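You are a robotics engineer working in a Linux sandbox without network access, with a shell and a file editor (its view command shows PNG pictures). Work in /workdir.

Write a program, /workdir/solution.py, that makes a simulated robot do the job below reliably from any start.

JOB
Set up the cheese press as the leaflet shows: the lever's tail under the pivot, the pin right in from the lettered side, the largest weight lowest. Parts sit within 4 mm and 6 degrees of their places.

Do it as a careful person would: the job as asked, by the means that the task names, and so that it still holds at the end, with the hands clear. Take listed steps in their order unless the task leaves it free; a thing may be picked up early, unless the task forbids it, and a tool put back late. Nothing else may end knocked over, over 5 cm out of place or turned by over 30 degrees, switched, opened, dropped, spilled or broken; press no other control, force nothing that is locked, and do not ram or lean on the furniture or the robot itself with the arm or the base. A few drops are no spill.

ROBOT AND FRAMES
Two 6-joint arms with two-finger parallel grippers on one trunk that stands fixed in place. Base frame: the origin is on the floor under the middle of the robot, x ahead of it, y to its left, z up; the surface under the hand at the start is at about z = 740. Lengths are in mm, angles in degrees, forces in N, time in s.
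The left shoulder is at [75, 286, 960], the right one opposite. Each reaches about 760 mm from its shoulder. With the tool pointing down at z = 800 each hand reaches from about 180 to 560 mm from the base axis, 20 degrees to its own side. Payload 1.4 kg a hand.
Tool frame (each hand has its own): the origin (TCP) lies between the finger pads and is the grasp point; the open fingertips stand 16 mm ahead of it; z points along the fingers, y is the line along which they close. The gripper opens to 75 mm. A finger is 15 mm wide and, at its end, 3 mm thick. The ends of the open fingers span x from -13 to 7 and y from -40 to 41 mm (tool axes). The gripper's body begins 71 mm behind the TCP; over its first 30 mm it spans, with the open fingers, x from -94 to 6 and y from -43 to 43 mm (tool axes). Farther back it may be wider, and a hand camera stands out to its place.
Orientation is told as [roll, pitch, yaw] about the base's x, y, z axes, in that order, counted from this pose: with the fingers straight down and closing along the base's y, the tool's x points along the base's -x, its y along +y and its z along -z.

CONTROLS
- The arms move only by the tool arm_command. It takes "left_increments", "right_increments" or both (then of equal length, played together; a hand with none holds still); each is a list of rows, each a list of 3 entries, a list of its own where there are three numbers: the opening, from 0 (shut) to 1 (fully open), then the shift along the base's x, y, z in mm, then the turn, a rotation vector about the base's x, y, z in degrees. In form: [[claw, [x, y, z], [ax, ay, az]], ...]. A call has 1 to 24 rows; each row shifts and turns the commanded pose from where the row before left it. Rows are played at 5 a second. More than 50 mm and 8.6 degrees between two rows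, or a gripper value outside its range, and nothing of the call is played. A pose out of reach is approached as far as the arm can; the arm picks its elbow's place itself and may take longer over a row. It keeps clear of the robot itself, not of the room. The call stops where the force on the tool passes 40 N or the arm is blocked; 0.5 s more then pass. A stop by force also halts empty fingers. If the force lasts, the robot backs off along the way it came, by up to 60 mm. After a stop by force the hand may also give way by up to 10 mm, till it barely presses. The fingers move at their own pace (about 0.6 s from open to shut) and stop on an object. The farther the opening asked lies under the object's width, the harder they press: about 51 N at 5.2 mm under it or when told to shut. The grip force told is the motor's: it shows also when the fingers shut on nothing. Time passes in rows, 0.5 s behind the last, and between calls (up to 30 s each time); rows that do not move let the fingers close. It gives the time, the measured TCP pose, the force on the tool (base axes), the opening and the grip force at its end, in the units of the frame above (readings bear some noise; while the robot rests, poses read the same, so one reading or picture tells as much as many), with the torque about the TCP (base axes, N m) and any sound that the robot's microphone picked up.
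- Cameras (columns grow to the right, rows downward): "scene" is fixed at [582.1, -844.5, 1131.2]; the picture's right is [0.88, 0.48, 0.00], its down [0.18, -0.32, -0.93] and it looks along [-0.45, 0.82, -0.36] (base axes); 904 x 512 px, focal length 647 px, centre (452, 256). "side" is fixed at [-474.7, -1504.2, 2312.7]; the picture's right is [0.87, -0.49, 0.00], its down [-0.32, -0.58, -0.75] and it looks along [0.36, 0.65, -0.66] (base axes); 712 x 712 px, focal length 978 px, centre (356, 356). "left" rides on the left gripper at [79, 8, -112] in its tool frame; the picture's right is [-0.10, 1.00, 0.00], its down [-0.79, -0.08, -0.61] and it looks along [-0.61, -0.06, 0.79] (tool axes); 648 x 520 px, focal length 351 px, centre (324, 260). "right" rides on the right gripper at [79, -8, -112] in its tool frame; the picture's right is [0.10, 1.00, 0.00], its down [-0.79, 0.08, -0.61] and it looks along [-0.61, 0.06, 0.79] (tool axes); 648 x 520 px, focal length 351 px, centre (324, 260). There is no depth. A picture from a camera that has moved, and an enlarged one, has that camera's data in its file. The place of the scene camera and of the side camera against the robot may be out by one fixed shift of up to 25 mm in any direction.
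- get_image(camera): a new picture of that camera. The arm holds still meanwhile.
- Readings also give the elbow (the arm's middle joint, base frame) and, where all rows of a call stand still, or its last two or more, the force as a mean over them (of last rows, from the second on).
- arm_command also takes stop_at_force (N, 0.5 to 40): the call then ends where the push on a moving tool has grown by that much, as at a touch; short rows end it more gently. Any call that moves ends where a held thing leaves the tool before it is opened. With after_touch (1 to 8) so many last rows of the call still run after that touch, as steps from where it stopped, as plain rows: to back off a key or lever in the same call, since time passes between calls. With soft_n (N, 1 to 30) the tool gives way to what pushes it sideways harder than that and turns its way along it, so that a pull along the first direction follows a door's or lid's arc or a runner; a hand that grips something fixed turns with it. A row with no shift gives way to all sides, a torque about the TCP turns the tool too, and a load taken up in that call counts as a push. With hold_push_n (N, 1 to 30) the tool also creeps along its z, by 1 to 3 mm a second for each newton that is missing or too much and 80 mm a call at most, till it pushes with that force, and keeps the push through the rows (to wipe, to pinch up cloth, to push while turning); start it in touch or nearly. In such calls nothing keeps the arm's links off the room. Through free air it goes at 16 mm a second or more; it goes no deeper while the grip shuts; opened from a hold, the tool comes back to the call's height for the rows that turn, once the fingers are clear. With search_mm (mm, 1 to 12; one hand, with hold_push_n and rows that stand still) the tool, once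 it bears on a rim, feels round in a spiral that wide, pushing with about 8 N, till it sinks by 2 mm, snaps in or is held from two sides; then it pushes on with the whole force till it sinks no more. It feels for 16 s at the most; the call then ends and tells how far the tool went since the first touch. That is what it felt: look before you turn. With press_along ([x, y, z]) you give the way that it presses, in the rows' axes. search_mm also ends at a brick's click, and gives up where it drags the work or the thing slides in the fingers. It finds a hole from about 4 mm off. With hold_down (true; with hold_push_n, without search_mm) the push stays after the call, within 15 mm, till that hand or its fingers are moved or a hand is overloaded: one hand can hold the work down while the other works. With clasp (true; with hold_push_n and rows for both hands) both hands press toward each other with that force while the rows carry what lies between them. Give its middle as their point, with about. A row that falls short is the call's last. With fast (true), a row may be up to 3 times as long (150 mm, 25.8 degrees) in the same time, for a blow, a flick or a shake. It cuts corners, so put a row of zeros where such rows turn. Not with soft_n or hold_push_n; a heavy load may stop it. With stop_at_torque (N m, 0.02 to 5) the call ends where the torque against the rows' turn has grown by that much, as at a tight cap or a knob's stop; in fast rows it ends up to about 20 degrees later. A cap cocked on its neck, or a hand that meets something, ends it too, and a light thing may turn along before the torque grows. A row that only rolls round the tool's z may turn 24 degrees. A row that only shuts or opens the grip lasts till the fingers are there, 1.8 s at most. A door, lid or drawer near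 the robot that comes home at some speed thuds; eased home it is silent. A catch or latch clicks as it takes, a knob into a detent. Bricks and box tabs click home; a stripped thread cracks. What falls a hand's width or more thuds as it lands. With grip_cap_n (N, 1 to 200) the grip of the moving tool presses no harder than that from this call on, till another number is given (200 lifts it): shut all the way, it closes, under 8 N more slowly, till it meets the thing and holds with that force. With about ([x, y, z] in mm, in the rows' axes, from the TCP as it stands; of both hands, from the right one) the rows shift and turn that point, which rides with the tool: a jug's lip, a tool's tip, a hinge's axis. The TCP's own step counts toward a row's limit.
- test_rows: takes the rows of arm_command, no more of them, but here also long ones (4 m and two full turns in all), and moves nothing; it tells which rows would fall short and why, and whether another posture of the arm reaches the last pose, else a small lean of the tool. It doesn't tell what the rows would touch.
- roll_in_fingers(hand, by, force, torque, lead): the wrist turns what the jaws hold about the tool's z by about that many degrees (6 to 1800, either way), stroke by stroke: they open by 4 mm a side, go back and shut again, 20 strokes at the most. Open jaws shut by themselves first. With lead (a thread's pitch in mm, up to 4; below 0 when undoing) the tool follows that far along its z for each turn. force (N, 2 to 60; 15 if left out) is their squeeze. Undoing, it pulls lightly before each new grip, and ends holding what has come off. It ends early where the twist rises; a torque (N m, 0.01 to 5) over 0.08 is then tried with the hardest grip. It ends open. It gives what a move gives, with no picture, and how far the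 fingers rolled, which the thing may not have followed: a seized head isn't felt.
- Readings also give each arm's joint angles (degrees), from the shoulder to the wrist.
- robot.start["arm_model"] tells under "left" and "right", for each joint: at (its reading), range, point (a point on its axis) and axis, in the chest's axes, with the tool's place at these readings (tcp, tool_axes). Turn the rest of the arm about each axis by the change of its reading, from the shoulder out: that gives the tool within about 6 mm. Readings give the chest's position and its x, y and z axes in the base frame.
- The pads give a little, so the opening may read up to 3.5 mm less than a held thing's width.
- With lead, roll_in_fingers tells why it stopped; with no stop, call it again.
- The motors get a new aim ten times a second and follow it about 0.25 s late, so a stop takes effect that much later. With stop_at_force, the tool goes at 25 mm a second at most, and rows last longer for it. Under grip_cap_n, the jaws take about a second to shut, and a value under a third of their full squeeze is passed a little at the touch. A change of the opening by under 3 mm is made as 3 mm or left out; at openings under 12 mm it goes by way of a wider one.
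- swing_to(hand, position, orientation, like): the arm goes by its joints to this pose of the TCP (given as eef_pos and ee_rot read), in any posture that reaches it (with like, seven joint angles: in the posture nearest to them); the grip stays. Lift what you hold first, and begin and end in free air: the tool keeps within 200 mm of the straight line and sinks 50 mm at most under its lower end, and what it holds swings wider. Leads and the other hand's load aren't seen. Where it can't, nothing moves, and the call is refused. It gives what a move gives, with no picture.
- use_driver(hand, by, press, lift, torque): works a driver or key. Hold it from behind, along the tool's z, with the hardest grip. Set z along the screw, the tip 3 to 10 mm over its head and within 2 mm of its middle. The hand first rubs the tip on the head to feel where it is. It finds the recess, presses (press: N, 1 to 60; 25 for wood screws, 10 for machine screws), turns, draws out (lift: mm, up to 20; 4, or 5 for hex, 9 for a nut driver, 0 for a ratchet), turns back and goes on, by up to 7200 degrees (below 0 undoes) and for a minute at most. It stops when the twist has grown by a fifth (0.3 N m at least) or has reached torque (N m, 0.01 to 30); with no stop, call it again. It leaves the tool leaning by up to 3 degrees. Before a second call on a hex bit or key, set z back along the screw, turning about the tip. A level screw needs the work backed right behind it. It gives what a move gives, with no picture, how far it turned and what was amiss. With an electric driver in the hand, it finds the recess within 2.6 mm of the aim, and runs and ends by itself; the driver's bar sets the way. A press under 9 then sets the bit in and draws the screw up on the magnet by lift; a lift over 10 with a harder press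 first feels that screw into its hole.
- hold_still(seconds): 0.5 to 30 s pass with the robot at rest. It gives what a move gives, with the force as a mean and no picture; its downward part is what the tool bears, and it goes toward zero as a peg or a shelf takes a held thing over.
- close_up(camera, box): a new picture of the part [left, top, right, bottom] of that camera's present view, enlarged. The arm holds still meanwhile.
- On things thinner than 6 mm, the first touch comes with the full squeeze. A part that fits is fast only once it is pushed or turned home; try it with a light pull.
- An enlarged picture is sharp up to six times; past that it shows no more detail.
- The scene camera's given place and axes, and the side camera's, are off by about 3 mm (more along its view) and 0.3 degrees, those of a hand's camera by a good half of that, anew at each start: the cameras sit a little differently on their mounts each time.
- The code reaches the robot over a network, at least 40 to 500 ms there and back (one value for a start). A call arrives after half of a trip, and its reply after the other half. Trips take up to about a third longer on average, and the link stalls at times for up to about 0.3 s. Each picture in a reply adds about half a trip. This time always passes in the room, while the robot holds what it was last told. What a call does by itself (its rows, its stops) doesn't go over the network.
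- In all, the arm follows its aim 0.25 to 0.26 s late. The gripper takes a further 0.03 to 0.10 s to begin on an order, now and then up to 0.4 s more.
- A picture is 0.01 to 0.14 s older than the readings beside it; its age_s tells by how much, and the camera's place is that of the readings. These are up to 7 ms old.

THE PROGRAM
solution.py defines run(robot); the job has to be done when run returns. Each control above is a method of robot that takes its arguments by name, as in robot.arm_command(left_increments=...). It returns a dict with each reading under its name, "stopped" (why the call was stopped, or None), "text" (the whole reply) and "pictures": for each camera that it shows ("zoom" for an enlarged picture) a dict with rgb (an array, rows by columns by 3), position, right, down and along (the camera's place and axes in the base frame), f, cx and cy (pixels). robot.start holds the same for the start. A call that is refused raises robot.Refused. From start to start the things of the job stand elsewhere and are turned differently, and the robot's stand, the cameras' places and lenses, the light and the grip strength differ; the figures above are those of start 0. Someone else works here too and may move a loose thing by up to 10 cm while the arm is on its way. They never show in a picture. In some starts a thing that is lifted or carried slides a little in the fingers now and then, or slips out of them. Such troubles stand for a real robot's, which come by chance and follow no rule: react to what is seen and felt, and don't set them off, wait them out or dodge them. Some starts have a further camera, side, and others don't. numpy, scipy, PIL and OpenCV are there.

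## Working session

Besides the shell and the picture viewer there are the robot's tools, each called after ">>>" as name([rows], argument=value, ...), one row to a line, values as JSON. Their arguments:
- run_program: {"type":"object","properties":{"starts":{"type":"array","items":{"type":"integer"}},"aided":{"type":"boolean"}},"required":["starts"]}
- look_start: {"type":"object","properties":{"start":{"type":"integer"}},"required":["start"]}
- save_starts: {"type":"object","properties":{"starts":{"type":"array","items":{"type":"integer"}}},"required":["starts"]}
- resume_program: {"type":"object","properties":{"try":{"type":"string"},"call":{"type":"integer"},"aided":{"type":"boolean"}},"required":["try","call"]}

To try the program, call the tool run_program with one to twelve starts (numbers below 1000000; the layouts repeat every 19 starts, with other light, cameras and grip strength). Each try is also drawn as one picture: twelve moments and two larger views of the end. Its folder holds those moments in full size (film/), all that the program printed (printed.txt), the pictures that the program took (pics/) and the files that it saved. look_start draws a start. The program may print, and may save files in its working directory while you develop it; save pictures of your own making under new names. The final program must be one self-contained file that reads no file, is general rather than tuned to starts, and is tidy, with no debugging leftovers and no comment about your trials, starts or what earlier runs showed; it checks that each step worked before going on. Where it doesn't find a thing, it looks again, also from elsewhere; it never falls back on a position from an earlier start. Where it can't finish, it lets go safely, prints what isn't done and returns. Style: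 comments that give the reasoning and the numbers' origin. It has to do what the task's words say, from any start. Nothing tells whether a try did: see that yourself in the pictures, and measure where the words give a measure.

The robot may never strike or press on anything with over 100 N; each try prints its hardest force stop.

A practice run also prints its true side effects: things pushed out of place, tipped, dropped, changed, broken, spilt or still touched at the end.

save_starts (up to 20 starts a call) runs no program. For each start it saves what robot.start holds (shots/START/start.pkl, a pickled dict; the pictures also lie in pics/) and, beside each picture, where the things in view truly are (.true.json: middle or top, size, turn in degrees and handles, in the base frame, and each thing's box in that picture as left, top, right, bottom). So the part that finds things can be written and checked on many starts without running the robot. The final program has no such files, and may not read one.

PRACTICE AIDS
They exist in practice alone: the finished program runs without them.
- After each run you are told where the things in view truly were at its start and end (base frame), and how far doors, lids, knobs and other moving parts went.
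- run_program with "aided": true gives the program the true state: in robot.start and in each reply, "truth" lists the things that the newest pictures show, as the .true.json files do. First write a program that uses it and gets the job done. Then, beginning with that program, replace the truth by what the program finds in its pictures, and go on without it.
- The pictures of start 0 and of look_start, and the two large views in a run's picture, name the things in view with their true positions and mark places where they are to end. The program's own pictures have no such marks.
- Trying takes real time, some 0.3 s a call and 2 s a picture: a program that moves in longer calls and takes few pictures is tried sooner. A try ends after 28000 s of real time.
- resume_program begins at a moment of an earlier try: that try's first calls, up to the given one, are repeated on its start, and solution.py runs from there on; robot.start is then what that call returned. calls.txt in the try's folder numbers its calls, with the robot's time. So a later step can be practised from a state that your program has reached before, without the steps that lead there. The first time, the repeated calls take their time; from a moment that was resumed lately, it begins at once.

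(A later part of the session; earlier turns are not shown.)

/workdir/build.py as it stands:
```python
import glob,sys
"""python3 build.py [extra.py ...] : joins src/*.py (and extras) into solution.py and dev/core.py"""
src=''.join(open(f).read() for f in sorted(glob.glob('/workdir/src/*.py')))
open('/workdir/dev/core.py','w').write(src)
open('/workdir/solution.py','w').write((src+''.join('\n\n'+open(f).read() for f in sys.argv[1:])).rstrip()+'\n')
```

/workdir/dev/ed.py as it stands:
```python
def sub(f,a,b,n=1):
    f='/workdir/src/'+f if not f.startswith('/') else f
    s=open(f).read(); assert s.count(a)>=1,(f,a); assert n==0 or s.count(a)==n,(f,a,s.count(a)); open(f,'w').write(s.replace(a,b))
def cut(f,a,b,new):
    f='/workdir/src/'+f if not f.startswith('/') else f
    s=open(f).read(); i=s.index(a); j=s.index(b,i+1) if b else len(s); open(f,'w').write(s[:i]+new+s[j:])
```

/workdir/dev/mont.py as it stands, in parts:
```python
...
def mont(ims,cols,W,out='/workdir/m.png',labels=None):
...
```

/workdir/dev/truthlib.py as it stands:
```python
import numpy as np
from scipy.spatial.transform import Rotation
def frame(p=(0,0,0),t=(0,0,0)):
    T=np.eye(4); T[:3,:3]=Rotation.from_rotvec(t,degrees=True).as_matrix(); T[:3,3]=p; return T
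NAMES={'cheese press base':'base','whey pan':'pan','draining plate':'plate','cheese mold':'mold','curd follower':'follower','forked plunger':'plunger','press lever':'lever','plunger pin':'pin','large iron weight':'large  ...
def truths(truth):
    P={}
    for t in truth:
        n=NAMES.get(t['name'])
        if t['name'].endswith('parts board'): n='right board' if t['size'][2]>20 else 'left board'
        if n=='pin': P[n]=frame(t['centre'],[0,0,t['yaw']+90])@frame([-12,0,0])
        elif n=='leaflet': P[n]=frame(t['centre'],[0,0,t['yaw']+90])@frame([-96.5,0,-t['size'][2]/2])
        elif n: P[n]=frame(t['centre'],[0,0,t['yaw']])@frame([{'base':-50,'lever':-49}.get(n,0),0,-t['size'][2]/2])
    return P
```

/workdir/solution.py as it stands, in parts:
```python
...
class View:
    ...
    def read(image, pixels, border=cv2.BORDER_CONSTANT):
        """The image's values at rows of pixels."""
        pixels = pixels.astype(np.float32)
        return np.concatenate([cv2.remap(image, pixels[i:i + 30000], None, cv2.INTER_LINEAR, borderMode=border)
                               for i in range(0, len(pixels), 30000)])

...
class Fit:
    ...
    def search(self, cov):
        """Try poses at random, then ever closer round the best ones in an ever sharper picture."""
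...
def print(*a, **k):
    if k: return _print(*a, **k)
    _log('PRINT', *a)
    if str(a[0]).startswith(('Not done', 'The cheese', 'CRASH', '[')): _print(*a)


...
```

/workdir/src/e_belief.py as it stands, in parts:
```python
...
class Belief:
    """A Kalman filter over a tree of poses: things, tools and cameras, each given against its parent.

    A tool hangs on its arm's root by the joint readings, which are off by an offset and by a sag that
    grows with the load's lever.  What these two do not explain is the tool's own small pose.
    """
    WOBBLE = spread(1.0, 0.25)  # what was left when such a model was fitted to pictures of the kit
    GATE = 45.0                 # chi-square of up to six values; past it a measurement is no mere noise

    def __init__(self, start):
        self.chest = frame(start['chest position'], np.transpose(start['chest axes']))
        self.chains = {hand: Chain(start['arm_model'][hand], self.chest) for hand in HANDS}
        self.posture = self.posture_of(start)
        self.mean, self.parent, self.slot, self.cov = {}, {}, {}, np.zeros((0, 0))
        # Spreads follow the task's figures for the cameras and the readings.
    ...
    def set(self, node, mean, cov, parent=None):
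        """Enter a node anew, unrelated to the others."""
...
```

```bash
cd /workdir/dev; cat > /tmp/e4.py <<'EOF'
from ed import *
sub('e_belief.py','''  # what was left when such a model was fitted to pictures of the kit''','''  # the play and flex of the links, which offset and sag leave out''')
EOF
PYTHONPATH=. python3 /tmp/e4.py; cd ..; python3 build.py; python3 - <<'EOF'
import ast,re,builtins
src=open('/workdir/solution.py').read(); t=ast.parse(src)
print(len(src.splitlines()),'lines; longest',max(map(len,src.splitlines())))
defs=[n.name for n in ast.walk(t) if isinstance(n,(ast.FunctionDef,ast.ClassDef))]
names=[n.id for n in ast.walk(t) if isinstance(n,ast.Name) and isinstance(n.ctx,ast.Load)]+[n.attr for n in ast.walk(t) if isinstance(n,ast.Attribute) and isinstance(n.ctx,ast.Load)]
print('unused defs',[d for d in defs if d not in names and not d.startswith('__')])
st={n.id for n in ast.walk(t) if isinstance(n,ast.Name) and isinstance(n.ctx,ast.Store)}|{n.attr for n in ast.walk(t) if isinstance(n,ast.Attribute) and isinstance(n.ctx,ast.Store)}
print('unused stores',[s for s in st if s not in names])
imps=[a.asname or a.name for n in ast.walk(t) if isinstance(n,(ast.Import,ast.ImportFrom)) for a in n.names]
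print('unused imports',[i for i in imps if i not in names])
args={a.arg for n in ast.walk(t) if isinstance(n,ast.arguments) for a in n.args+n.kwonlyargs+[x for x in (n.vararg,n.kwarg) if x]}
print('undefined',{n.id for n in ast.walk(t) if isinstance(n,ast.Name) and isinstance(n.ctx,ast.Load)}-st-set(defs)-set(imps)-args-set(dir(builtins)))
for i,l in enumerate(src.splitlines(),1):
    if re.search(r'\b(trial|tried|tries|start \d|runs?|debug|truth|open\(|pickle)\b',l): print(i,l.strip()[:150])
EOF
```

```text
2181 lines; longest 130
unused defs ['run']
unused stores ['_']
unused imports []
undefined {'trouble', 'refusal'}
276 """Origin on the table under the mold's axis; x runs along the lever, the lettered side is -y."""
607 self.across = self.weights * (abs(edges[keep, 3]) < 0.7)    # of the edges that do not run along x
669 tries = 1.4 * random.normal(size=(int(np.clip(150 * np.prod(1 + spreads / blur), 400, 5000)), len(spreads)))
671 moved = pixels + (tries @ slopes.T).reshape(len(tries), -1, 2)
672 score = outline.edge_score(moved[:, :n], blur) - 0.004 * (tries ** 2).sum(1)
675 best = tries[np.argsort(-score)[:25]]
677 tries = np.vstack([best, *(best + jitter)])
1024 # Other ways of lying are tried only while there is doubt, other pictures until there is none.
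1519 for tries in range(300):
1520 if least < 2 + tries / 30:
1523 way[1 + tries % 2] += self.random.normal(size=6) * self.random.choice([2, 4, 8])
1657 self.lead = ORIGIN      # how far its aim has run ahead of the part since that last moved freely
1904 for tries in range(5):
1905 self.step(name, aim(), most=3 if tries and aim().tight else np.inf)
1917 for tries in range(4):
1938 Where it is held up, it goes back and tries again, ever farther to one side or another.  Just short
2118 """Put right what later steps have pushed out of line; if that fails, it is not tried again.
2172 def run(robot):
```

>>> run_program(starts=[1007,1008,1009,1010,1011,1012,1013,1014,1015,1016,1017,1018])

```text
start 1007: the program ran to its end; ended at 1314 s after 681 calls; force stops 0; side effects: none; picture: runs/034_start1007/film.png
truly, at the start (base frame, mm): cheese press base middle [330.0, -42.0, 832.0], turned -87.0 degrees; whey pan middle [222.0, 231.0, 759.0], turned -88.0 degrees; draining plate middle [376.0, 237.0, 760.0], turned -88.0 degrees; cheese mold middle [212.0, -296.0, 784.0], turned -31.0 degrees; curd follower middle [335.0, -305.0, 768.0], turned -90.0 degrees; forked plunger middle [420.0, -305.0, 788.0], turned -90.0 degrees; press lever middle [292.0, 349.0, 787.0], turned 2.0 degrees; plunger pin middle [207.0, -417.0, 759.0], turned -90.0 degrees; large iron weight middle [285.0, -417.0, 757.0], turned -90.0 degrees; medium iron weight middle [355.0, -417.0, 757.0], turned -90.0 degrees; small iron weight middle [459.0, -382.0, 756.0], turned 131.0 degrees; cheese press parts board middle [305.0, -355.0, 752.0], turned -90.0 degrees; cheese press parts board middle [295.0, 264.0, 749.0], turned -88.0 degrees; cheese press leaflet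 middle [581.0, -13.0, 873.0], turned -90.0 degrees; blue t-shirt middle [485.0, -616.0, 768.0], its own corners (two of the hem, then the upper outer ends) [[422.0, -598.0, 742.0], [451.0, -685.0, 742.0], [481.0, -712.0, 741.0], [441.0, -534.0, 741.0]], the middle of its top edge [585.0, -637.0, 742.0], 20% lying open
truly, at the end (base frame, mm): cheese press base middle [330.0, -42.0, 832.0], turned -87.0 degrees; whey pan middle [327.0, 7.0, 771.0], turned -130.0 degrees; draining plate middle [328.0, 8.0, 776.0], turned -81.0 degrees; cheese mold middle [328.0, 9.0, 805.0], turned -109.0 degrees; curd follower middle [327.0, 9.0, 833.0], turned 140.0 degrees; forked plunger middle [327.0, 8.0, 865.0], turned 93.0 degrees; press lever middle [330.0, -41.0, 913.0], turned -87.0 degrees; plunger pin middle [320.0, 7.0, 889.0], turned -89.0 degrees; large iron weight middle [335.0, -162.0, 907.0], turned -32.0 degrees; medium iron weight middle [336.0, -163.0, 921.0], turned -177.0 degrees; small iron weight middle [336.0, -162.0, 935.0], turned -127.0 degrees; cheese press parts board middle [305.0, -355.0, 752.0], turned -90.0 degrees; cheese press parts board middle [296.0, 264.0, 749.0], turned -88.0 degrees; blue t-shirt middle [485.0, -616.0, 768.0], its own corners (two of the hem, then the upper outer ends) [[422.0, -598.0, 742.0], [451.0, -685.0, 742.0], [481.0, -712.0, 741.0], [441.0, -534.0, 741.0]], the middle of its top edge [585.0, -637.0, 742.0], 20% lying open
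pan: the right arm stopped short (stopped in row 11 (right hand): the held thing left the tool; the commanded pose is now the measured one)
pan: the right arm stopped short (stopped in row 7 (right hand): the held thing left the tool; the commanded pose is now the measured one)
medium weight: the medium weight is not where it was
The cheese press is set up.

start 1008: the program ran to its end; ended at 1095 s after 555 calls; force stops 0; side effects: none; picture: runs/034_start1008/film.png
truly, at the start (base frame, mm): cheese press base middle [447.0, 54.0, 832.0], turned -99.0 degrees; whey pan middle [374.0, 327.0, 759.0], turned -90.0 degrees; draining plate middle [519.0, 340.0, 760.0], turned -84.0 degrees; cheese mold middle [338.0, -193.0, 784.0], turned 87.0 degrees; curd follower middle [485.0, -205.0, 768.0], turned -90.0 degrees; forked plunger middle [570.0, -205.0, 788.0], turned -90.0 degrees; press lever middle [449.0, 441.0, 787.0], turned 0.0 degrees; plunger pin middle [357.0, -317.0, 759.0], turned -90.0 degrees; large iron weight middle [435.0, -317.0, 757.0], turned -90.0 degrees; medium iron weight middle [505.0, -317.0, 757.0], turned -90.0 degrees; small iron weight middle [574.0, -307.0, 757.0], turned -99.0 degrees; cheese press parts board middle [449.0, 356.0, 749.0], turned -90.0 degrees; cheese press parts board middle [455.0, -255.0, 752.0], turned -90.0 degrees; blue t-shirt middle [635.0, -516.0, 768.0], its own corners (two of the hem, then the upper outer ends) [[572.0, -498.0, 742.0], [601.0, -585.0, 742.0], [631.0, -612.0, 741.0], [591.0, -433.0, 741.0]], the middle of its top edge [735.0, -537.0, 742.0], 20% lying open
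truly, at the end (base frame, mm): cheese press base middle [447.0, 54.0, 832.0], turned -99.0 degrees; whey pan middle [455.0, 103.0, 771.0], turned 21.0 degrees; draining plate middle [456.0, 103.0, 776.0], turned -105.0 degrees; cheese mold middle [456.0, 103.0, 805.0], turned 105.0 degrees; curd follower middle [456.0, 104.0, 833.0], turned 51.0 degrees; forked plunger middle [456.0, 103.0, 865.0], turned -99.0 degrees; press lever middle [448.0, 54.0, 913.0], turned -99.0 degrees; plunger pin middle [450.0, 103.0, 889.0], turned -99.0 degrees; large iron weight middle [430.0, -65.0, 907.0], turned -176.0 degrees; medium iron weight middle [430.0, -65.0, 921.0], turned -99.0 degrees; small iron weight middle [430.0, -66.0, 935.0], turned 33.0 degrees; cheese press parts board middle [449.0, 357.0, 749.0], turned -90.0 degrees; cheese press parts board middle [455.0, -255.0, 752.0], turned -90.0 degrees; blue t-shirt middle [635.0, -516.0, 768.0], its own corners (two of the hem, then the upper outer ends) [[572.0, -498.0, 742.0], [601.0, -585.0, 742.0], [631.0, -612.0, 741.0], [591.0, -433.0, 741.0]], the middle of its top edge [735.0, -537.0, 742.0], 20% lying open
mold: the right arm stopped short (stopped in row 15 (right hand): the held thing left the tool; the commanded pose is now the measured one)
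small weight: the right arm stopped short (stopped in row 9 (right hand): the held thing left the tool; the commanded pose is now the measured one)
The cheese press is set up.

start 1009: the program ran to its end; ended at 917 s after 550 calls; force stops 0; side effects: none; picture: runs/034_start1009/film.png
truly, at the start (base frame, mm): cheese press base middle [506.0, -51.0, 832.0], turned -88.0 degrees; whey pan middle [419.0, 237.0, 759.0], turned -92.0 degrees; draining plate middle [574.0, 232.0, 760.0], turned -92.0 degrees; cheese mold middle [391.0, -301.0, 784.0], turned 35.0 degrees; curd follower middle [551.0, -282.0, 768.0], turned 108.0 degrees; forked plunger middle [650.0, -343.0, 788.0], turned -26.0 degrees; press lever middle [497.0, 350.0, 787.0], turned -2.0 degrees; plunger pin middle [407.0, -417.0, 759.0], turned -90.0 degrees; large iron weight middle [485.0, -417.0, 757.0], turned -90.0 degrees; medium iron weight middle [555.0, -417.0, 757.0], turned -90.0 degrees; small iron weight middle [644.0, -435.0, 757.0], turned 148.0 degrees; cheese press parts board middle [495.0, 265.0, 749.0], turned -92.0 degrees; cheese press parts board middle [505.0, -355.0, 752.0], turned -90.0 degrees
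truly, at the end (base frame, mm): cheese press base middle [506.0, -51.0, 832.0], turned -88.0 degrees; whey pan middle [505.0, -1.0, 771.0], turned 148.0 degrees; draining plate middle [505.0, -1.0, 776.0], turned -74.0 degrees; cheese mold middle [506.0, 0.0, 805.0], turned 71.0 degrees; curd follower middle [505.0, 1.0, 833.0], turned 109.0 degrees; forked plunger middle [505.0, 0.0, 865.0], turned 92.0 degrees; press lever middle [506.0, -51.0, 913.0], turned -88.0 degrees; plunger pin middle [499.0, -1.0, 889.0], turned -89.0 degrees; large iron weight middle [510.0, -171.0, 907.0], turned -46.0 degrees; medium iron weight middle [510.0, -171.0, 921.0], turned -14.0 degrees; small iron weight middle [509.0, -173.0, 935.0], turned 134.0 degrees; cheese press parts board middle [505.0, -355.0, 752.0], turned -90.0 degrees; cheese press parts board middle [495.0, 265.0, 749.0], turned -92.0 degrees
plate: the plate is not where it was
The cheese press is set up.

start 1010: the program ran to its end; ended at 1419 s after 671 calls; force stops 0; side effects: none; picture: runs/034_start1010/film.png
truly, at the start (base frame, mm): cheese press base middle [491.0, -71.0, 832.0], turned -5.0 degrees; whey pan middle [386.0, 211.0, 759.0], turned -57.0 degrees; draining plate middle [551.0, 215.0, 760.0], turned -90.0 degrees; cheese mold middle [403.0, -307.0, 784.0], turned -177.0 degrees; curd follower middle [535.0, -305.0, 768.0], turned -90.0 degrees; forked plunger middle [620.0, -305.0, 788.0], turned -90.0 degrees; press lever middle [471.0, 331.0, 787.0], turned 0.0 degrees; plunger pin middle [407.0, -417.0, 759.0], turned -90.0 degrees; large iron weight middle [485.0, -417.0, 757.0], turned -90.0 degrees; medium iron weight middle [555.0, -417.0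, 757.0], turned -90.0 degrees; small iron weight middle [632.0, -361.0, 757.0], turned 32.0 degrees; cheese press parts board middle [471.0, 246.0, 749.0], turned -90.0 degrees; cheese press parts board middle [505.0, -355.0, 752.0], turned -90.0 degrees
truly, at the end (base frame, mm): cheese press base middle [491.0, -71.0, 832.0], turned -5.0 degrees; whey pan middle [441.0, -65.0, 771.0], turned -126.0 degrees; draining plate middle [441.0, -65.0, 776.0], turned -98.0 degrees; cheese mold middle [441.0, -65.0, 805.0], turned -86.0 degrees; curd follower middle [441.0, -66.0, 834.0], turned -49.0 degrees; forked plunger middle [441.0, -66.0, 865.0], turned -6.0 degrees; press lever middle [490.0, -71.0, 913.0], turned -5.0 degrees; plunger pin middle [440.0, -72.0, 889.0], turned -10.0 degrees; large iron weight middle [611.0, -82.0, 907.0], turned -126.0 degrees; medium iron weight middle [611.0, -83.0, 921.0], turned -95.0 degrees; small iron weight middle [611.0, -83.0, 935.0], turned 11.0 degrees; cheese press parts board middle [505.0, -355.0, 752.0], turned -90.0 degrees; cheese press parts board middle [471.0, 246.0, 749.0], turned -90.0 degrees
plate: the plate is not where it was
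lever: the lever has slid in the fingers
The cheese press is set up.

start 1011: the program ran to its end; ended at 1430 s after 741 calls; force stops 0; side effects: none; picture: runs/034_start1011/film.png
truly, at the start (base frame, mm): cheese press base middle [438.0, -51.0, 832.0], turned 176.0 degrees; whey pan middle [340.0, 240.0, 759.0], turned -56.0 degrees; draining plate middle [519.0, 223.0, 760.0], turned -99.0 degrees; cheese mold middle [386.0, -268.0, 784.0], turned 88.0 degrees; curd follower middle [488.0, -247.0, 768.0], turned -90.0 degrees; forked plunger middle [573.0, -248.0, 788.0], turned -90.0 degrees; press lever middle [456.0, 349.0, 787.0], turned -9.0 degrees; plunger pin middle [359.0, -359.0, 759.0], turned -90.0 degrees; large iron weight middle [437.0, -359.0, 757.0], turned -90.0 degrees; medium iron weight middle [507.0, -359.0, 757.0], turned -90.0 degrees; small iron weight middle [567.0, -360.0, 757.0], turned -90.0 degrees; cheese press parts board middle [444.0, 265.0, 749.0], turned -99.0 degrees; cheese press parts board middle [457.0, -297.0, 752.0], turned -90.0 degrees
truly, at the end (base frame, mm): cheese press base middle [438.0, -51.0, 832.0], turned 176.0 degrees; whey pan middle [488.0, -54.0, 771.0], turned -73.0 degrees; draining plate middle [489.0, -54.0, 776.0], turned -72.0 degrees; cheese mold middle [490.0, -55.0, 805.0], turned 169.0 degrees; curd follower middle [489.0, -55.0, 833.0], turned -74.0 degrees; forked plunger middle [489.0, -55.0, 865.0], turned -3.0 degrees; press lever middle [438.0, -51.0, 913.0], turned 176.0 degrees; plunger pin middle [488.0, -48.0, 889.0], turned 176.0 degrees; large iron weight middle [318.0, -44.0, 907.0], turned -78.0 degrees; medium iron weight middle [318.0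, -44.0, 921.0], turned -49.0 degrees; small iron weight middle [317.0, -44.0, 935.0], turned -34.0 degrees; cheese press parts board middle [458.0, -297.0, 752.0], turned -90.0 degrees; cheese press parts board middle [444.0, 265.0, 749.0], turned -99.0 degrees
plate: the left arm stopped short (stopped in row 11 (left hand): the held thing left the tool; the commanded pose is now the measured one)
lever: the right arm stopped short (stopped in row 14 (right hand): the held thing left the tool; the commanded pose is now the measured one)
The cheese press is set up.

start 1012: the program ran to its end; ended at 1044 s after 520 calls; force stops 0; side effects: none; picture: runs/034_start1012/film.png
truly, at the start (base frame, mm): cheese press base middle [446.0, 39.0, 832.0], turned -1.0 degrees; whey pan middle [371.0, 383.0, 759.0], turned -93.0 degrees; draining plate middle [504.0, 275.0, 757.0], turned 174.0 degrees; cheese mold middle [325.0, -166.0, 784.0], turned -12.0 degrees; curd follower middle [485.0, -155.0, 768.0], turned -90.0 degrees; forked plunger middle [570.0, -155.0, 788.0], turned -90.0 degrees; press lever middle [452.0, 494.0, 787.0], turned -3.0 degrees; plunger pin middle [357.0, -267.0, 759.0], turned -90.0 degrees; large iron weight middle [435.0, -267.0, 757.0], turned -90.0 degrees; medium iron weight middle [505.0, -267.0, 757.0], turned -90.0 degrees; small iron weight middle [584.0, -277.0, 757.0], turned -49.0 degrees; cheese press parts board middle [455.0, -205.0, 752.0], turned -90.0 degrees; cheese press parts board middle [448.0, 409.0, 749.0], turned -93.0 degrees; blue t-shirt middle [635.0, -466.0, 768.0], its own corners (two of the hem, then the upper outer ends) [[572.0, -448.0, 742.0], [601.0, -535.0, 742.0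], [631.0, -562.0, 741.0], [591.0, -384.0, 741.0]], the middle of its top edge [735.0, -487.0, 742.0], 20% lying open
truly, at the end (base frame, mm): cheese press base middle [446.0, 39.0, 832.0], turned -1.0 degrees; whey pan middle [396.0, 40.0, 771.0], turned 26.0 degrees; draining plate middle [395.0, 40.0, 776.0], turned 144.0 degrees; cheese mold middle [395.0, 41.0, 805.0], turned 39.0 degrees; curd follower middle [394.0, 40.0, 833.0], turned -76.0 degrees; forked plunger middle [394.0, 40.0, 865.0], turned -1.0 degrees; press lever middle [446.0, 39.0, 913.0], turned -1.0 degrees; plunger pin middle [395.0, 34.0, 889.0], turned -1.0 degrees; large iron weight middle [567.0, 37.0, 907.0], turned -136.0 degrees; medium iron weight middle [567.0, 37.0, 921.0], turned -90.0 degrees; small iron weight middle [566.0, 37.0, 935.0], turned -51.0 degrees; cheese press parts board middle [448.0, 409.0, 749.0], turned -93.0 degrees; cheese press parts board middle [455.0, -205.0, 752.0], turned -90.0 degrees; blue t-shirt middle [635.0, -466.0, 768.0], its own corners (two of the hem, then the upper outer ends) [[572.0, -448.0, 742.0], [601.0, -535.0, 742.0], [631.0, -562.0, 741.0], [591.0, -384.0, 741.0]], the middle of its top edge [735.0, -487.0, 742.0], 20% lying open
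The cheese press is set up.

start 1013: the program ran to its end; ended at 1202 s after 582 calls; force stops 0; side effects: none; picture: runs/034_start1013/film.png
truly, at the start (base frame, mm): cheese press base middle [437.0, 53.0, 832.0], turned -169.0 degrees; whey pan middle [369.0, 321.0, 759.0], turned -71.0 degrees; draining plate middle [523.0, 290.0, 760.0], turned 1.0 degrees; cheese mold middle [370.0, -210.0, 784.0], turned -90.0 degrees; curd follower middle [484.0, -188.0, 768.0], turned -111.0 degrees; forked plunger middle [570.0, -205.0, 788.0], turned -90.0 degrees; press lever middle [426.0, 454.0, 787.0], turned 5.0 degrees; plunger pin middle [357.0, -317.0, 759.0], turned -90.0 degrees; large iron weight middle [435.0, -317.0, 757.0], turned -90.0 degrees; medium iron weight middle [505.0, -317.0, 757.0], turned -90.0 degrees; small iron weight middle [594.0, -329.0, 757.0], turned -177.0 degrees; cheese press parts board middle [434.0, 369.0, 749.0], turned -85.0 degrees; cheese press parts board middle [455.0, -255.0, 752.0], turned -90.0 degrees; cheese press leaflet middle [722.0, 107.0, 873.0], turned -90.0 degrees; blue t-shirt middle [635.0, -516.0, 768.0], its own corners (two of the hem, then the upper outer ends) [[572.0, -498.0, 742.0], [601.0, -585.0, 742.0], [631.0, -612.0, 741.0], [591.0, -434.0, 741.0]], the middle of its top edge [735.0, -537.0, 742.0], 20% lying open
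truly, at the end (base frame, mm): cheese press base middle [437.0, 53.0, 832.0], turned -169.0 degrees; whey pan middle [485.0, 63.0, 771.0], turned -46.0 degrees; draining plate middle [487.0, 62.0, 776.0], turned -4.0 degrees; cheese mold middle [488.0, 63.0, 805.0], turned -66.0 degrees; curd follower middle [488.0, 62.0, 833.0], turned -26.0 degrees; forked plunger middle [488.0, 62.0, 865.0], turned -169.0 degrees; press lever middle [438.0, 53.0, 913.0], turned -169.0 degrees; plunger pin middle [486.0, 68.0, 889.0], turned -173.0 degrees; large iron weight middle [318.0, 30.0, 907.0], turned -123.0 degrees; medium iron weight middle [318.0, 30.0, 921.0], turned -125.0 degrees; small iron weight middle [318.0, 30.0, 935.0], turned -106.0 degrees; cheese press parts board middle [434.0, 369.0, 749.0], turned -85.0 degrees; cheese press parts board middle [455.0, -255.0, 752.0], turned -90.0 degrees; blue t-shirt middle [635.0, -516.0, 768.0], its own corners (two of the hem, then the upper outer ends) [[572.0, -498.0, 742.0], [601.0, -585.0, 742.0], [631.0, -612.0, 741.0], [591.0, -434.0, 741.0]], the middle of its top edge [735.0, -537.0, 742.0], 20% lying open
plate: the plate is not where it was
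The cheese press is set up.

start 1014: the program ran to its end; ended at 1056 s after 540 calls; force stops 0; side effects: none; picture: runs/034_start1014/film.png
truly, at the start (base frame, mm): cheese press base middle [357.0, -66.0, 832.0], turned -91.0 degrees; whey pan middle [258.0, 232.0, 759.0], turned -94.0 degrees; draining plate middle [413.0, 221.0, 760.0], turned -94.0 degrees; cheese mold middle [270.0, -310.0, 784.0], turned -90.0 degrees; curd follower middle [408.0, -308.0, 768.0], turned 4.0 degrees; forked plunger middle [487.0, -340.0, 788.0], turned -137.0 degrees; press lever middle [341.0, 341.0, 787.0], turned -4.0 degrees; plunger pin middle [257.0, -417.0, 759.0], turned -90.0 degrees; large iron weight middle [335.0, -417.0, 757.0], turned -90.0 degrees; medium iron weight middle [405.0, -417.0, 757.0], turned -90.0 degrees; small iron weight middle [489.0, -425.0, 757.0], turned 147.0 degrees; cheese press parts board middle [355.0, -355.0, 752.0], turned -90.0 degrees; cheese press parts board middle [335.0, 256.0, 749.0], turned -94.0 degrees; cheese press leaflet middle [625.0, -82.0, 873.0], turned -90.0 degrees; blue t-shirt middle [535.0, -616.0, 768.0], its own corners (two of the hem, then the upper outer ends) [[472.0, -598.0, 742.0], [501.0, -685.0, 742.0], [531.0, -712.0, 741.0], [491.0, -534.0, 741.0]], the middle of its top edge [635.0, -637.0, 742.0], 20% lying open
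truly, at the end (base frame, mm): cheese press base middle [357.0, -66.0, 832.0], turned -91.0 degrees; whey pan middle [357.0, -17.0, 771.0], turned 102.0 degrees; draining plate middle [357.0, -17.0, 776.0], turned 115.0 degrees; cheese mold middle [357.0, -16.0, 805.0], turned -84.0 degrees; curd follower middle [357.0, -16.0, 833.0], turned 47.0 degrees; forked plunger middle [358.0, -17.0, 865.0], turned -91.0 degrees; press lever middle [356.0, -67.0, 913.0], turned -91.0 degrees; plunger pin middle [351.0, -17.0, 889.0], turned -96.0 degrees; large iron weight middle [354.0, -188.0, 907.0], turned 178.0 degrees; medium iron weight middle [354.0, -187.0, 921.0], turned 163.0 degrees; small iron weight middle [354.0, -187.0, 935.0], turned 43.0 degrees; cheese press parts board middle [355.0, -355.0, 752.0], turned -90.0 degrees; cheese press parts board middle [335.0, 256.0, 749.0], turned -94.0 degrees; blue t-shirt middle [535.0, -616.0, 768.0], its own corners (two of the hem, then the upper outer ends) [[472.0, -598.0, 742.0], [501.0, -685.0, 742.0], [531.0, -712.0, 741.0], [491.0, -534.0, 741.0]], the middle of its top edge [635.0, -637.0, 742.0], 20% lying open
The cheese press is set up.

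start 1015: the program ran to its end; ended at 1068 s after 556 calls; force stops 0; side effects: none; picture: runs/034_start1015/film.png
truly, at the start (base frame, mm): cheese press base middle [384.0, -50.0, 832.0], turned -90.0 degrees; whey pan middle [267.0, 232.0, 759.0], turned -85.0 degrees; draining plate middle [422.0, 245.0, 760.0], turned -85.0 degrees; cheese mold middle [238.0, -304.0, 784.0], turned -137.0 degrees; curd follower middle [385.0, -305.0, 768.0], turned -90.0 degrees; forked plunger middle [482.0, -355.0, 788.0], turned -55.0 degrees; press lever middle [332.0, 353.0, 787.0], turned 5.0 degrees; plunger pin middle [257.0, -417.0, 759.0], turned -90.0 degrees; large iron weight middle [335.0, -417.0, 757.0], turned -90.0 degrees; medium iron weight middle [405.0, -417.0, 757.0], turned -90.0 degrees; small iron weight middle [478.0, -432.0, 757.0], turned 165.0 degrees; cheese press parts board middle [355.0, -355.0, 752.0], turned -90.0 degrees; cheese press parts board middle [340.0, 268.0, 749.0], turned -85.0 degrees; cheese press leaflet middle [629.0, -38.0, 873.0], turned -93.0 degrees
truly, at the end (base frame, mm): cheese press base middle [384.0, -50.0, 832.0], turned -90.0 degrees; whey pan middle [384.0, -2.0, 771.0], turned 112.0 degrees; draining plate middle [383.0, 0.0, 776.0], turned 125.0 degrees; cheese mold middle [384.0, 1.0, 805.0], turned 160.0 degrees; curd follower middle [385.0, 0.0, 833.0], turned 180.0 degrees; forked plunger middle [385.0, 0.0, 865.0], turned 90.0 degrees; press lever middle [384.0, -51.0, 913.0], turned -90.0 degrees; plunger pin middle [379.0, -1.0, 889.0], turned -91.0 degrees; large iron weight middle [383.0, -172.0, 907.0], turned -179.0 degrees; medium iron weight middle [383.0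, -172.0, 921.0], turned 163.0 degrees; small iron weight middle [383.0, -172.0, 935.0], turned 81.0 degrees; cheese press parts board middle [355.0, -355.0, 752.0], turned -90.0 degrees; cheese press parts board middle [340.0, 268.0, 749.0], turned -85.0 degrees; blue t-shirt middle [535.0, -616.0, 768.0], its own corners (two of the hem, then the upper outer ends) [[472.0, -598.0, 742.0], [501.0, -685.0, 742.0], [531.0, -712.0, 741.0], [491.0, -534.0, 741.0]], the middle of its top edge [635.0, -637.0, 742.0], 20% lying open
plate: the plate is not where it was
The cheese press is set up.

start 1016: the program ran to its end; ended at 1040 s after 607 calls; force stops 0; side effects: none; picture: runs/034_start1016/film.png
truly, at the start (base frame, mm): cheese press base middle [430.0, -45.0, 832.0], turned -87.0 degrees; whey pan middle [322.0, 238.0, 759.0], turned -91.0 degrees; draining plate middle [477.0, 236.0, 760.0], turned -91.0 degrees; cheese mold middle [320.0, -310.0, 784.0], turned -90.0 degrees; curd follower middle [435.0, -305.0, 768.0], turned -90.0 degrees; forked plunger middle [528.0, -335.0, 788.0], turned 19.0 degrees; press lever middle [398.0, 352.0, 787.0], turned -1.0 degrees; plunger pin middle [307.0, -417.0, 759.0], turned -90.0 degrees; large iron weight middle [385.0, -417.0, 757.0], turned -90.0 degrees; medium iron weight middle [457.0, -404.0, 757.0], turned 77.0 degrees; small iron weight middle [528.0, -413.0, 757.0], turned -94.0 degrees; cheese press parts board middle [405.0, -355.0, 752.0], turned -90.0 degrees; cheese press parts board middle [398.0, 267.0, 749.0], turned -91.0 degrees
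truly, at the end (base frame, mm): cheese press base middle [430.0, -45.0, 832.0], turned -87.0 degrees; whey pan middle [427.0, 4.0, 771.0], turned -62.0 degrees; draining plate middle [427.0, 4.0, 776.0], turned 137.0 degrees; cheese mold middle [428.0, 5.0, 805.0], turned 55.0 degrees; curd follower middle [428.0, 5.0, 833.0], turned -70.0 degrees; forked plunger middle [428.0, 4.0, 865.0], turned 93.0 degrees; press lever middle [430.0, -44.0, 913.0], turned -87.0 degrees; plunger pin middle [421.0, 4.0, 889.0], turned -89.0 degrees; large iron weight middle [437.0, -166.0, 907.0], turned 47.0 degrees; medium iron weight middle [436.0, -166.0, 921.0], turned 65.0 degrees; small iron weight middle [436.0, -166.0, 935.0], turned 30.0 degrees; cheese press parts board middle [405.0, -355.0, 752.0], turned -90.0 degrees; cheese press parts board middle [398.0, 267.0, 749.0], turned -91.0 degrees; blue t-shirt middle [585.0, -616.0, 768.0], its own corners (two of the hem, then the upper outer ends) [[522.0, -598.0, 742.0], [551.0, -685.0, 742.0], [581.0, -712.0, 741.0], [541.0, -534.0, 741.0]], the middle of its top edge [685.0, -637.0, 742.0], 20% lying open
The cheese press is set up.

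start 1017: the program ran to its end; ended at 853 s after 506 calls; force stops 0; side effects: none; picture: runs/034_start1017/film.png
truly, at the start (base frame, mm): cheese press base middle [437.0, 97.0, 832.0], turned 5.0 degrees; whey pan middle [362.0, 285.0, 759.0], turned -90.0 degrees; draining plate middle [518.0, 327.0, 760.0], turned -85.0 degrees; cheese mold middle [333.0, -193.0, 784.0], turned -60.0 degrees; curd follower middle [485.0, -205.0, 768.0], turned -90.0 degrees; forked plunger middle [570.0, -205.0, 788.0], turned -90.0 degrees; press lever middle [428.0, 435.0, 787.0], turned 5.0 degrees; plunger pin middle [357.0, -317.0, 759.0], turned -90.0 degrees; large iron weight middle [435.0, -317.0, 757.0], turned -90.0 degrees; medium iron weight middle [505.0, -317.0, 757.0], turned -90.0 degrees; small iron weight middle [595.0, -269.0, 757.0], turned 168.0 degrees; cheese press parts board middle [436.0, 351.0, 749.0], turned -85.0 degrees; cheese press parts board middle [455.0, -255.0, 752.0], turned -90.0 degrees; blue t-shirt middle [635.0, -516.0, 768.0], its own corners (two of the hem, then the upper outer ends) [[572.0, -498.0, 742.0], [601.0, -585.0, 742.0], [631.0, -612.0, 741.0], [591.0, -434.0, 741.0]], the middle of its top edge [735.0, -537.0, 742.0], 20% lying open; cheese press leaflet middle [720.0, 13.0, 873.0], turned -90.0 degrees
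truly, at the end (base frame, mm): cheese press base middle [437.0, 97.0, 832.0], turned 5.0 degrees; whey pan middle [388.0, 91.0, 771.0], turned -83.0 degrees; draining plate middle [388.0, 92.0, 776.0], turned 28.0 degrees; cheese mold middle [389.0, 92.0, 805.0], turned 99.0 degrees; curd follower middle [388.0, 93.0, 834.0], turned -115.0 degrees; forked plunger middle [389.0, 92.0, 865.0], turned 5.0 degrees; press lever middle [438.0, 97.0, 913.0], turned 5.0 degrees; plunger pin middle [390.0, 87.0, 889.0], turned 5.0 degrees; large iron weight middle [559.0, 108.0, 907.0], turned -130.0 degrees; medium iron weight middle [559.0, 108.0, 921.0], turned -97.0 degrees; small iron weight middle [559.0, 107.0, 935.0], turned 143.0 degrees; cheese press parts board middle [436.0, 351.0, 749.0], turned -85.0 degrees; cheese press parts board middle [455.0, -255.0, 752.0], turned -90.0 degrees
The cheese press is set up.

start 1018: the program ran to its end; ended at 1347 s after 720 calls; force stops 0; side effects: none; picture: runs/034_start1018/film.png
truly, at the start (base frame, mm): cheese press base middle [385.0, -99.0, 832.0], turned -178.0 degrees; whey pan middle [300.0, 162.0, 759.0], turned -18.0 degrees; draining plate middle [457.0, 193.0, 760.0], turned -91.0 degrees; cheese mold middle [296.0, -289.0, 784.0], turned 139.0 degrees; curd follower middle [435.0, -305.0, 768.0], turned -90.0 degrees; forked plunger middle [545.0, -354.0, 788.0], turned 57.0 degrees; press lever middle [377.0, 309.0, 787.0], turned -1.0 degrees; plunger pin middle [307.0, -417.0, 759.0], turned -90.0 degrees; large iron weight middle [385.0, -417.0, 757.0], turned -90.0 degrees; medium iron weight middle [455.0, -417.0, 757.0], turned -90.0 degrees; small iron weight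 middle [548.0, -417.0, 757.0], turned -93.0 degrees; cheese press parts board middle [377.0, 224.0, 749.0], turned -91.0 degrees; cheese press parts board middle [405.0, -355.0, 752.0], turned -90.0 degrees; cheese press leaflet middle [688.0, -23.0, 873.0], turned -92.0 degrees
truly, at the end (base frame, mm): cheese press base middle [385.0, -99.0, 832.0], turned -178.0 degrees; whey pan middle [436.0, -96.0, 771.0], turned -92.0 degrees; draining plate middle [436.0, -96.0, 776.0], turned -177.0 degrees; cheese mold middle [437.0, -95.0, 805.0], turned -167.0 degrees; curd follower middle [437.0, -96.0, 833.0], turned 108.0 degrees; forked plunger middle [436.0, -96.0, 865.0], turned 3.0 degrees; press lever middle [385.0, -99.0, 913.0], turned -178.0 degrees; plunger pin middle [435.0, -90.0, 889.0], turned -179.0 degrees; large iron weight middle [265.0, -104.0, 907.0], turned 32.0 degrees; medium iron weight middle [265.0, -104.0, 921.0], turned -87.0 degrees; small iron weight middle [264.0, -104.0, 935.0], turned 102.0 degrees; cheese press parts board middle [405.0, -355.0, 752.0], turned -90.0 degrees; cheese press parts board middle [377.0, 224.0, 749.0], turned -91.0 degrees; blue t-shirt middle [585.0, -616.0, 768.0], its own corners (two of the hem, then the upper outer ends) [[522.0, -598.0, 742.0], [551.0, -685.0, 742.0], [581.0, -712.0, 741.0], [541.0, -534.0, 741.0]], the middle of its top edge [685.0, -637.0, 742.0], 20% lying open
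The cheese press is set up.
```

```bash
cd /workdir; cp solution.py final_v14.py
cat > dev/endcheck.py <<'EOF'
"""endcheck.py file: rows = start, base(x y yaw), pan, plate, mold, follower (x y), plunger, lever, pin (x y yaw), 3 weights (x y)"""
import sys,numpy as np
for l in open(sys.argv[1]):
    v=list(map(float,l.split())); s=int(v.pop(0)); bx,by,a=v[:3]; v=v[3:]
    c,sn=np.cos(np.radians(a)),np.sin(np.radians(a)); R=np.array([[c,sn],[-sn,c]]); o=np.array([bx,by])-50*np.array([c,sn]); out=[]; worst=0; wa=0
    for n,k,nom in (('pan',2,(0,0)),('plate',2,(0,0)),('mold',2,(0,0)),('foll',2,(0,0)),('plung',3,(0,0)),('lever',3,(49,0)),('pin',3,(0,-5)),('L',2,(170,0)),('M',2,(170,0)),('S',2,(170,0))):
        p,v=v[:k],v[k:]; e=R@(np.array(p[:2])-o)-nom; worst=max(worst,np.hypot(*e)); t=''
        if k==3:
            d=(p[2]-a+90)%180-90 if n=='plung' else (p[2]-a+180)%360-180; wa=max(wa,abs(d)); t='/%+.0f°'%d
        out.append('%s %.1f%s'%(n,np.hypot(*e),t))
    print(s,' '.join(out),'| worst %.1f mm %.0f°'%(worst,wa))
EOF
cat > dev/end034.txt <<'EOF'
1007 330 -42 -87 327 7 328 8 328 9 327 9 327 8 93 330 -41 -87 320 7 -89 335 -162 336 -163 336 -162
1008 447 54 -99 455 103 456 103 456 103 456 104 456 103 -99 448 54 -99 450 103 -99 430 -65 430 -65 430 -66
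1009 506 -51 -88 505 -1 505 -1 506 0 505 1 505 0 92 506 -51 -88 499 -1 -89 510 -171 510 -171 509 -173
1010 491 -71 -5 441 -65 441 -65 441 -65 441 -66 441 -66 -6 490 -71 -5 440 -72 -10 611 -82 611 -83 611 -83
1011 438 -51 176 488 -54 489 -54 490 -55 489 -55 489 -55 -3 438 -51 176 488 -48 176 318 -44 318 -44 317 -44
1012 446 39 -1 396 40 395 40 395 41 394 40 394 40 -1 446 39 -1 395 34 -1 567 37 567 37 566 37
1013 437 53 -169 485 63 487 62 488 63 488 62 488 62 -169 438 53 -169 486 68 -173 318 30 318 30 318 30
1014 357 -66 -91 357 -17 357 -17 357 -16 357 -16 358 -17 -91 356 -67 -91 351 -17 -96 354 -188 354 -187 354 -187
1015 384 -50 -90 384 -2 383 0 384 1 385 0 385 0 90 384 -51 -90 379 -1 -91 383 -172 383 -172 383 -172
1016 430 -45 -87 427 4 427 4 428 5 428 5 428 4 93 430 -44 -87 421 4 -89 437 -166 436 -166 436 -166
1017 437 97 5 388 91 388 92 389 92 388 93 389 92 5 438 97 5 390 87 5 559 108 559 108 559 107
1018 385 -99 -178 436 -96 436 -96 437 -95 437 -96 436 -96 3 385 -99 -178 435 -90 -179 265 -104 265 -104 264 -104
EOF
python3 dev/endcheck.py dev/end034.txt
```

```text
1007 pan 1.0 plate 0.6 mold 1.2 foll 1.1 plung 0.4/+0° lever 0.1/+0° pin 2.5/-2° L 1.3 M 1.2 S 0.3 | worst 2.5 mm 2°
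1008 pan 0.4 plate 1.2 mold 1.2 foll 1.3 plung 1.2/+0° lever 1.3/+0° pin 1.2/+0° L 1.8 M 1.8 S 2.3 | worst 2.3 mm 0°
1009 pan 0.7 plate 0.7 mold 2.0 foll 2.2 plung 1.3/+0° lever 1.0/+0° pin 0.3/-1° L 0.2 M 0.2 S 2.4 | worst 2.4 mm 1°
1010 pan 1.7 plate 1.7 mold 1.7 foll 0.7 plung 0.7/-1° lever 0.1/+0° pin 0.8/-5° L 0.7 M 1.6 S 1.6 | worst 1.7 mm 5°
1011 pan 0.5 plate 1.2 mold 2.2 foll 1.2 plung 1.2/+1° lever 1.0/+0° pin 1.5/+0° L 1.4 M 1.4 S 1.9 | worst 2.2 mm 1°
1012 pan 0.1 plate 1.0 mold 1.5 foll 2.0 plung 2.0/+0° lever 1.0/+0° pin 1.3/+0° L 1.0 M 1.0 S 0.1 | worst 2.0 mm 0°
1013 pan 1.2 plate 1.1 mold 2.0 foll 2.0 plung 2.0/+0° lever 0.2/+0° pin 1.0/-4° L 1.2 M 1.2 S 1.2 | worst 2.0 mm 4°
1014 pan 1.3 plate 1.3 mold 0.9 foll 0.9 plung 1.0/+0° lever 2.2/+0° pin 2.2/-5° L 2.2 M 1.4 S 1.4 | worst 2.2 mm 5°
1015 pan 2.0 plate 1.0 mold 1.0 foll 1.0 plung 1.0/+0° lever 2.0/+0° pin 1.0/-1° L 2.2 M 2.2 S 2.2 | worst 2.2 mm 1°
1016 pan 1.0 plate 1.0 mold 0.6 foll 0.6 plung 1.1/+0° lever 0.1/+0° pin 1.5/-2° L 1.4 M 1.2 S 1.2 | worst 1.5 mm 2°
1017 pan 1.8 plate 1.0 mold 1.9 foll 0.9 plung 1.9/+0° lever 2.0/+0° pin 2.5/+0° L 2.5 M 2.5 S 2.5 | worst 2.5 mm 0°
1018 pan 1.6 plate 1.6 mold 3.0 foll 2.4 plung 1.6/+1° lever 1.0/+0° pin 2.3/-1° L 0.8 M 0.8 S 1.3 | worst 3.0 mm 1°
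```

View /workdir/runs/034_start1010/film.png

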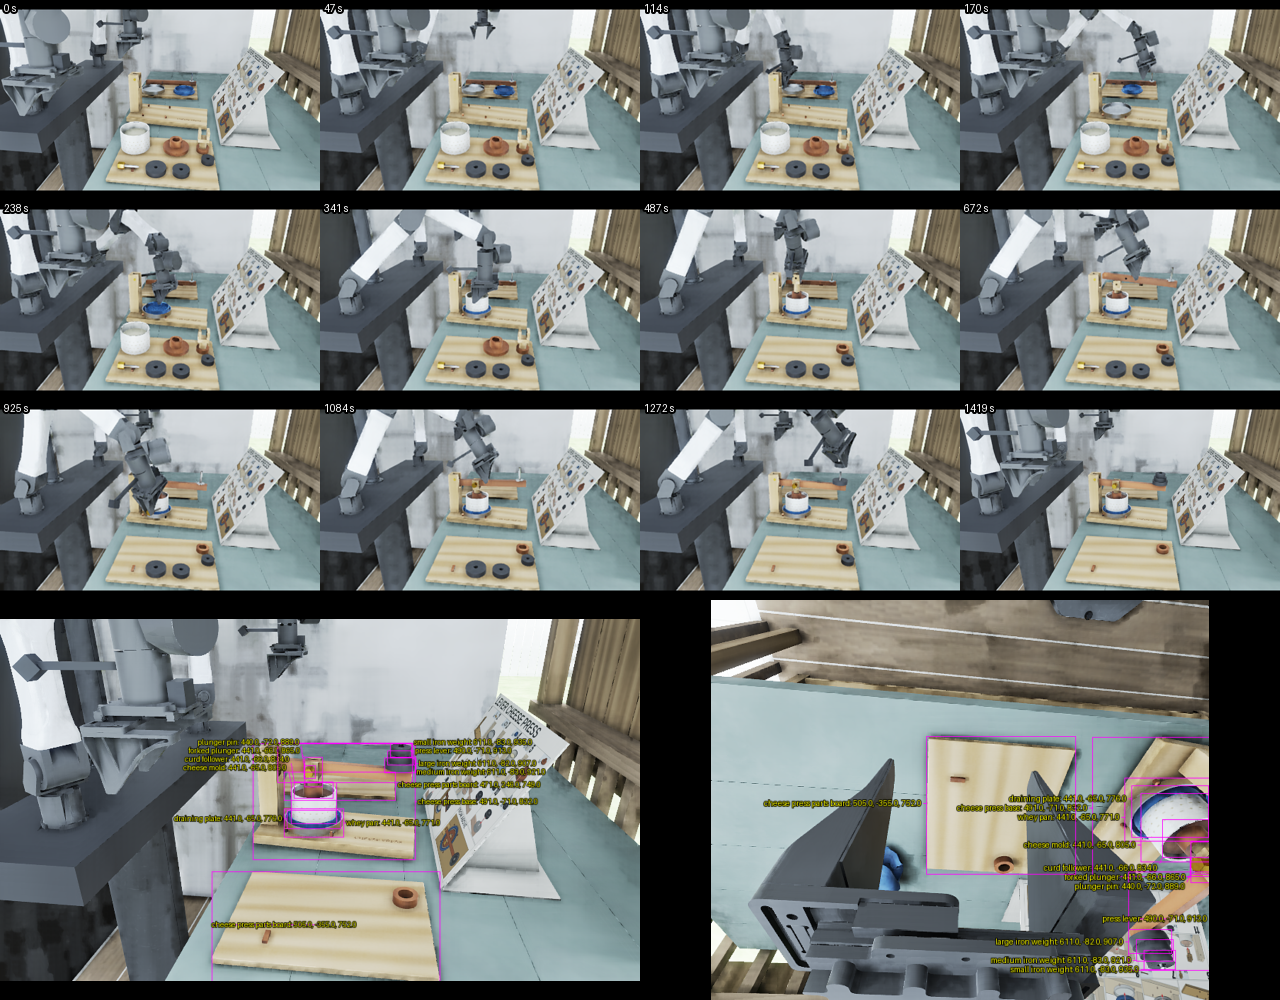

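```bash
cd /workdir; ls runs/034_start1014/ runs/034_start1014/film | head -40; ls runs/034_start1014/pics | wc -l; ls runs/034_start1014/pics | tail -8; cat dev/mont.py; tail -3 runs/034_start1014/calls.txt
```

```text
runs/034_start1014/:
calls.txt
film
film.png
pics
printed.txt
solution.py

runs/034_start1014/film:
00_0s.png
01_43s.png
02_91s.png
03_139s.png
04_201s.png
05_252s.png
06_352s.png
07_439s.png
08_621s.png
09_852s.png
10_946s.png
11_1056s.png
582
584_zoom.json
584_zoom.png
587_right.json
587_right.png
588_zoom.json
588_zoom.png
591_zoom.json
591_zoom.png
import sys,pickle,cv2,numpy as np
def mont(ims,cols,W,out='/workdir/m.png',labels=None):
    H=max(int(round(i.shape[0]*W/i.shape[1])) for i in ims)
    rows=(len(ims)+cols-1)//cols
    m=np.zeros((rows*H,cols*W,3),np.uint8)
    for k,i in enumerate(ims):
        h=int(round(i.shape[0]*W/i.shape[1]))
        j=cv2.resize(np.ascontiguousarray(i),(W,h),interpolation=cv2.INTER_AREA if W<i.shape[1] else cv2.INTER_CUBIC)
        if labels: cv2.putText(j,str(labels[k]),(3,14),0,.5,(255,0,255),1,cv2.LINE_AA)
        m[(k//cols)*H:(k//cols)*H+h,(k%cols)*W:(k%cols+1)*W]=j
    cv2.imwrite(out,m[:,:,::-1])
538 1050.0 s close_up
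539 1055.3 s arm_command
540 1055.6 s close_up
```

```bash
cd /workdir/dev; python3 - <<'EOF'
import glob,cv2,json,numpy as np
from mont import mont
ims=[];L=[]
for s in (1014,1013,1010,1008):
    fs=sorted(glob.glob(f'../runs/034_start{s}/pics/*_zoom.png'))
    # scene zooms and the last hand zoom showing much brass
    best=[]
    for f in fs[len(fs)//2:]:
        im=cv2.imread(f)[:,:,::-1]; lab=cv2.cvtColor(np.float32(im/255),cv2.COLOR_RGB2Lab); n=((lab[...,2]>50)&(abs(lab[...,1])<15)).sum()
        best.append((f,n,im))
    hand=[b for b in best if b[2].shape[1]==648 and b[1]>1500]
    for f,n,im in (hand[-1],best[-1]): ims.append(im); L.append(f'{s} '+f.split('/')[-1])
mont(ims,2,648,labels=L)
EOF
```

```text
(no output)
```

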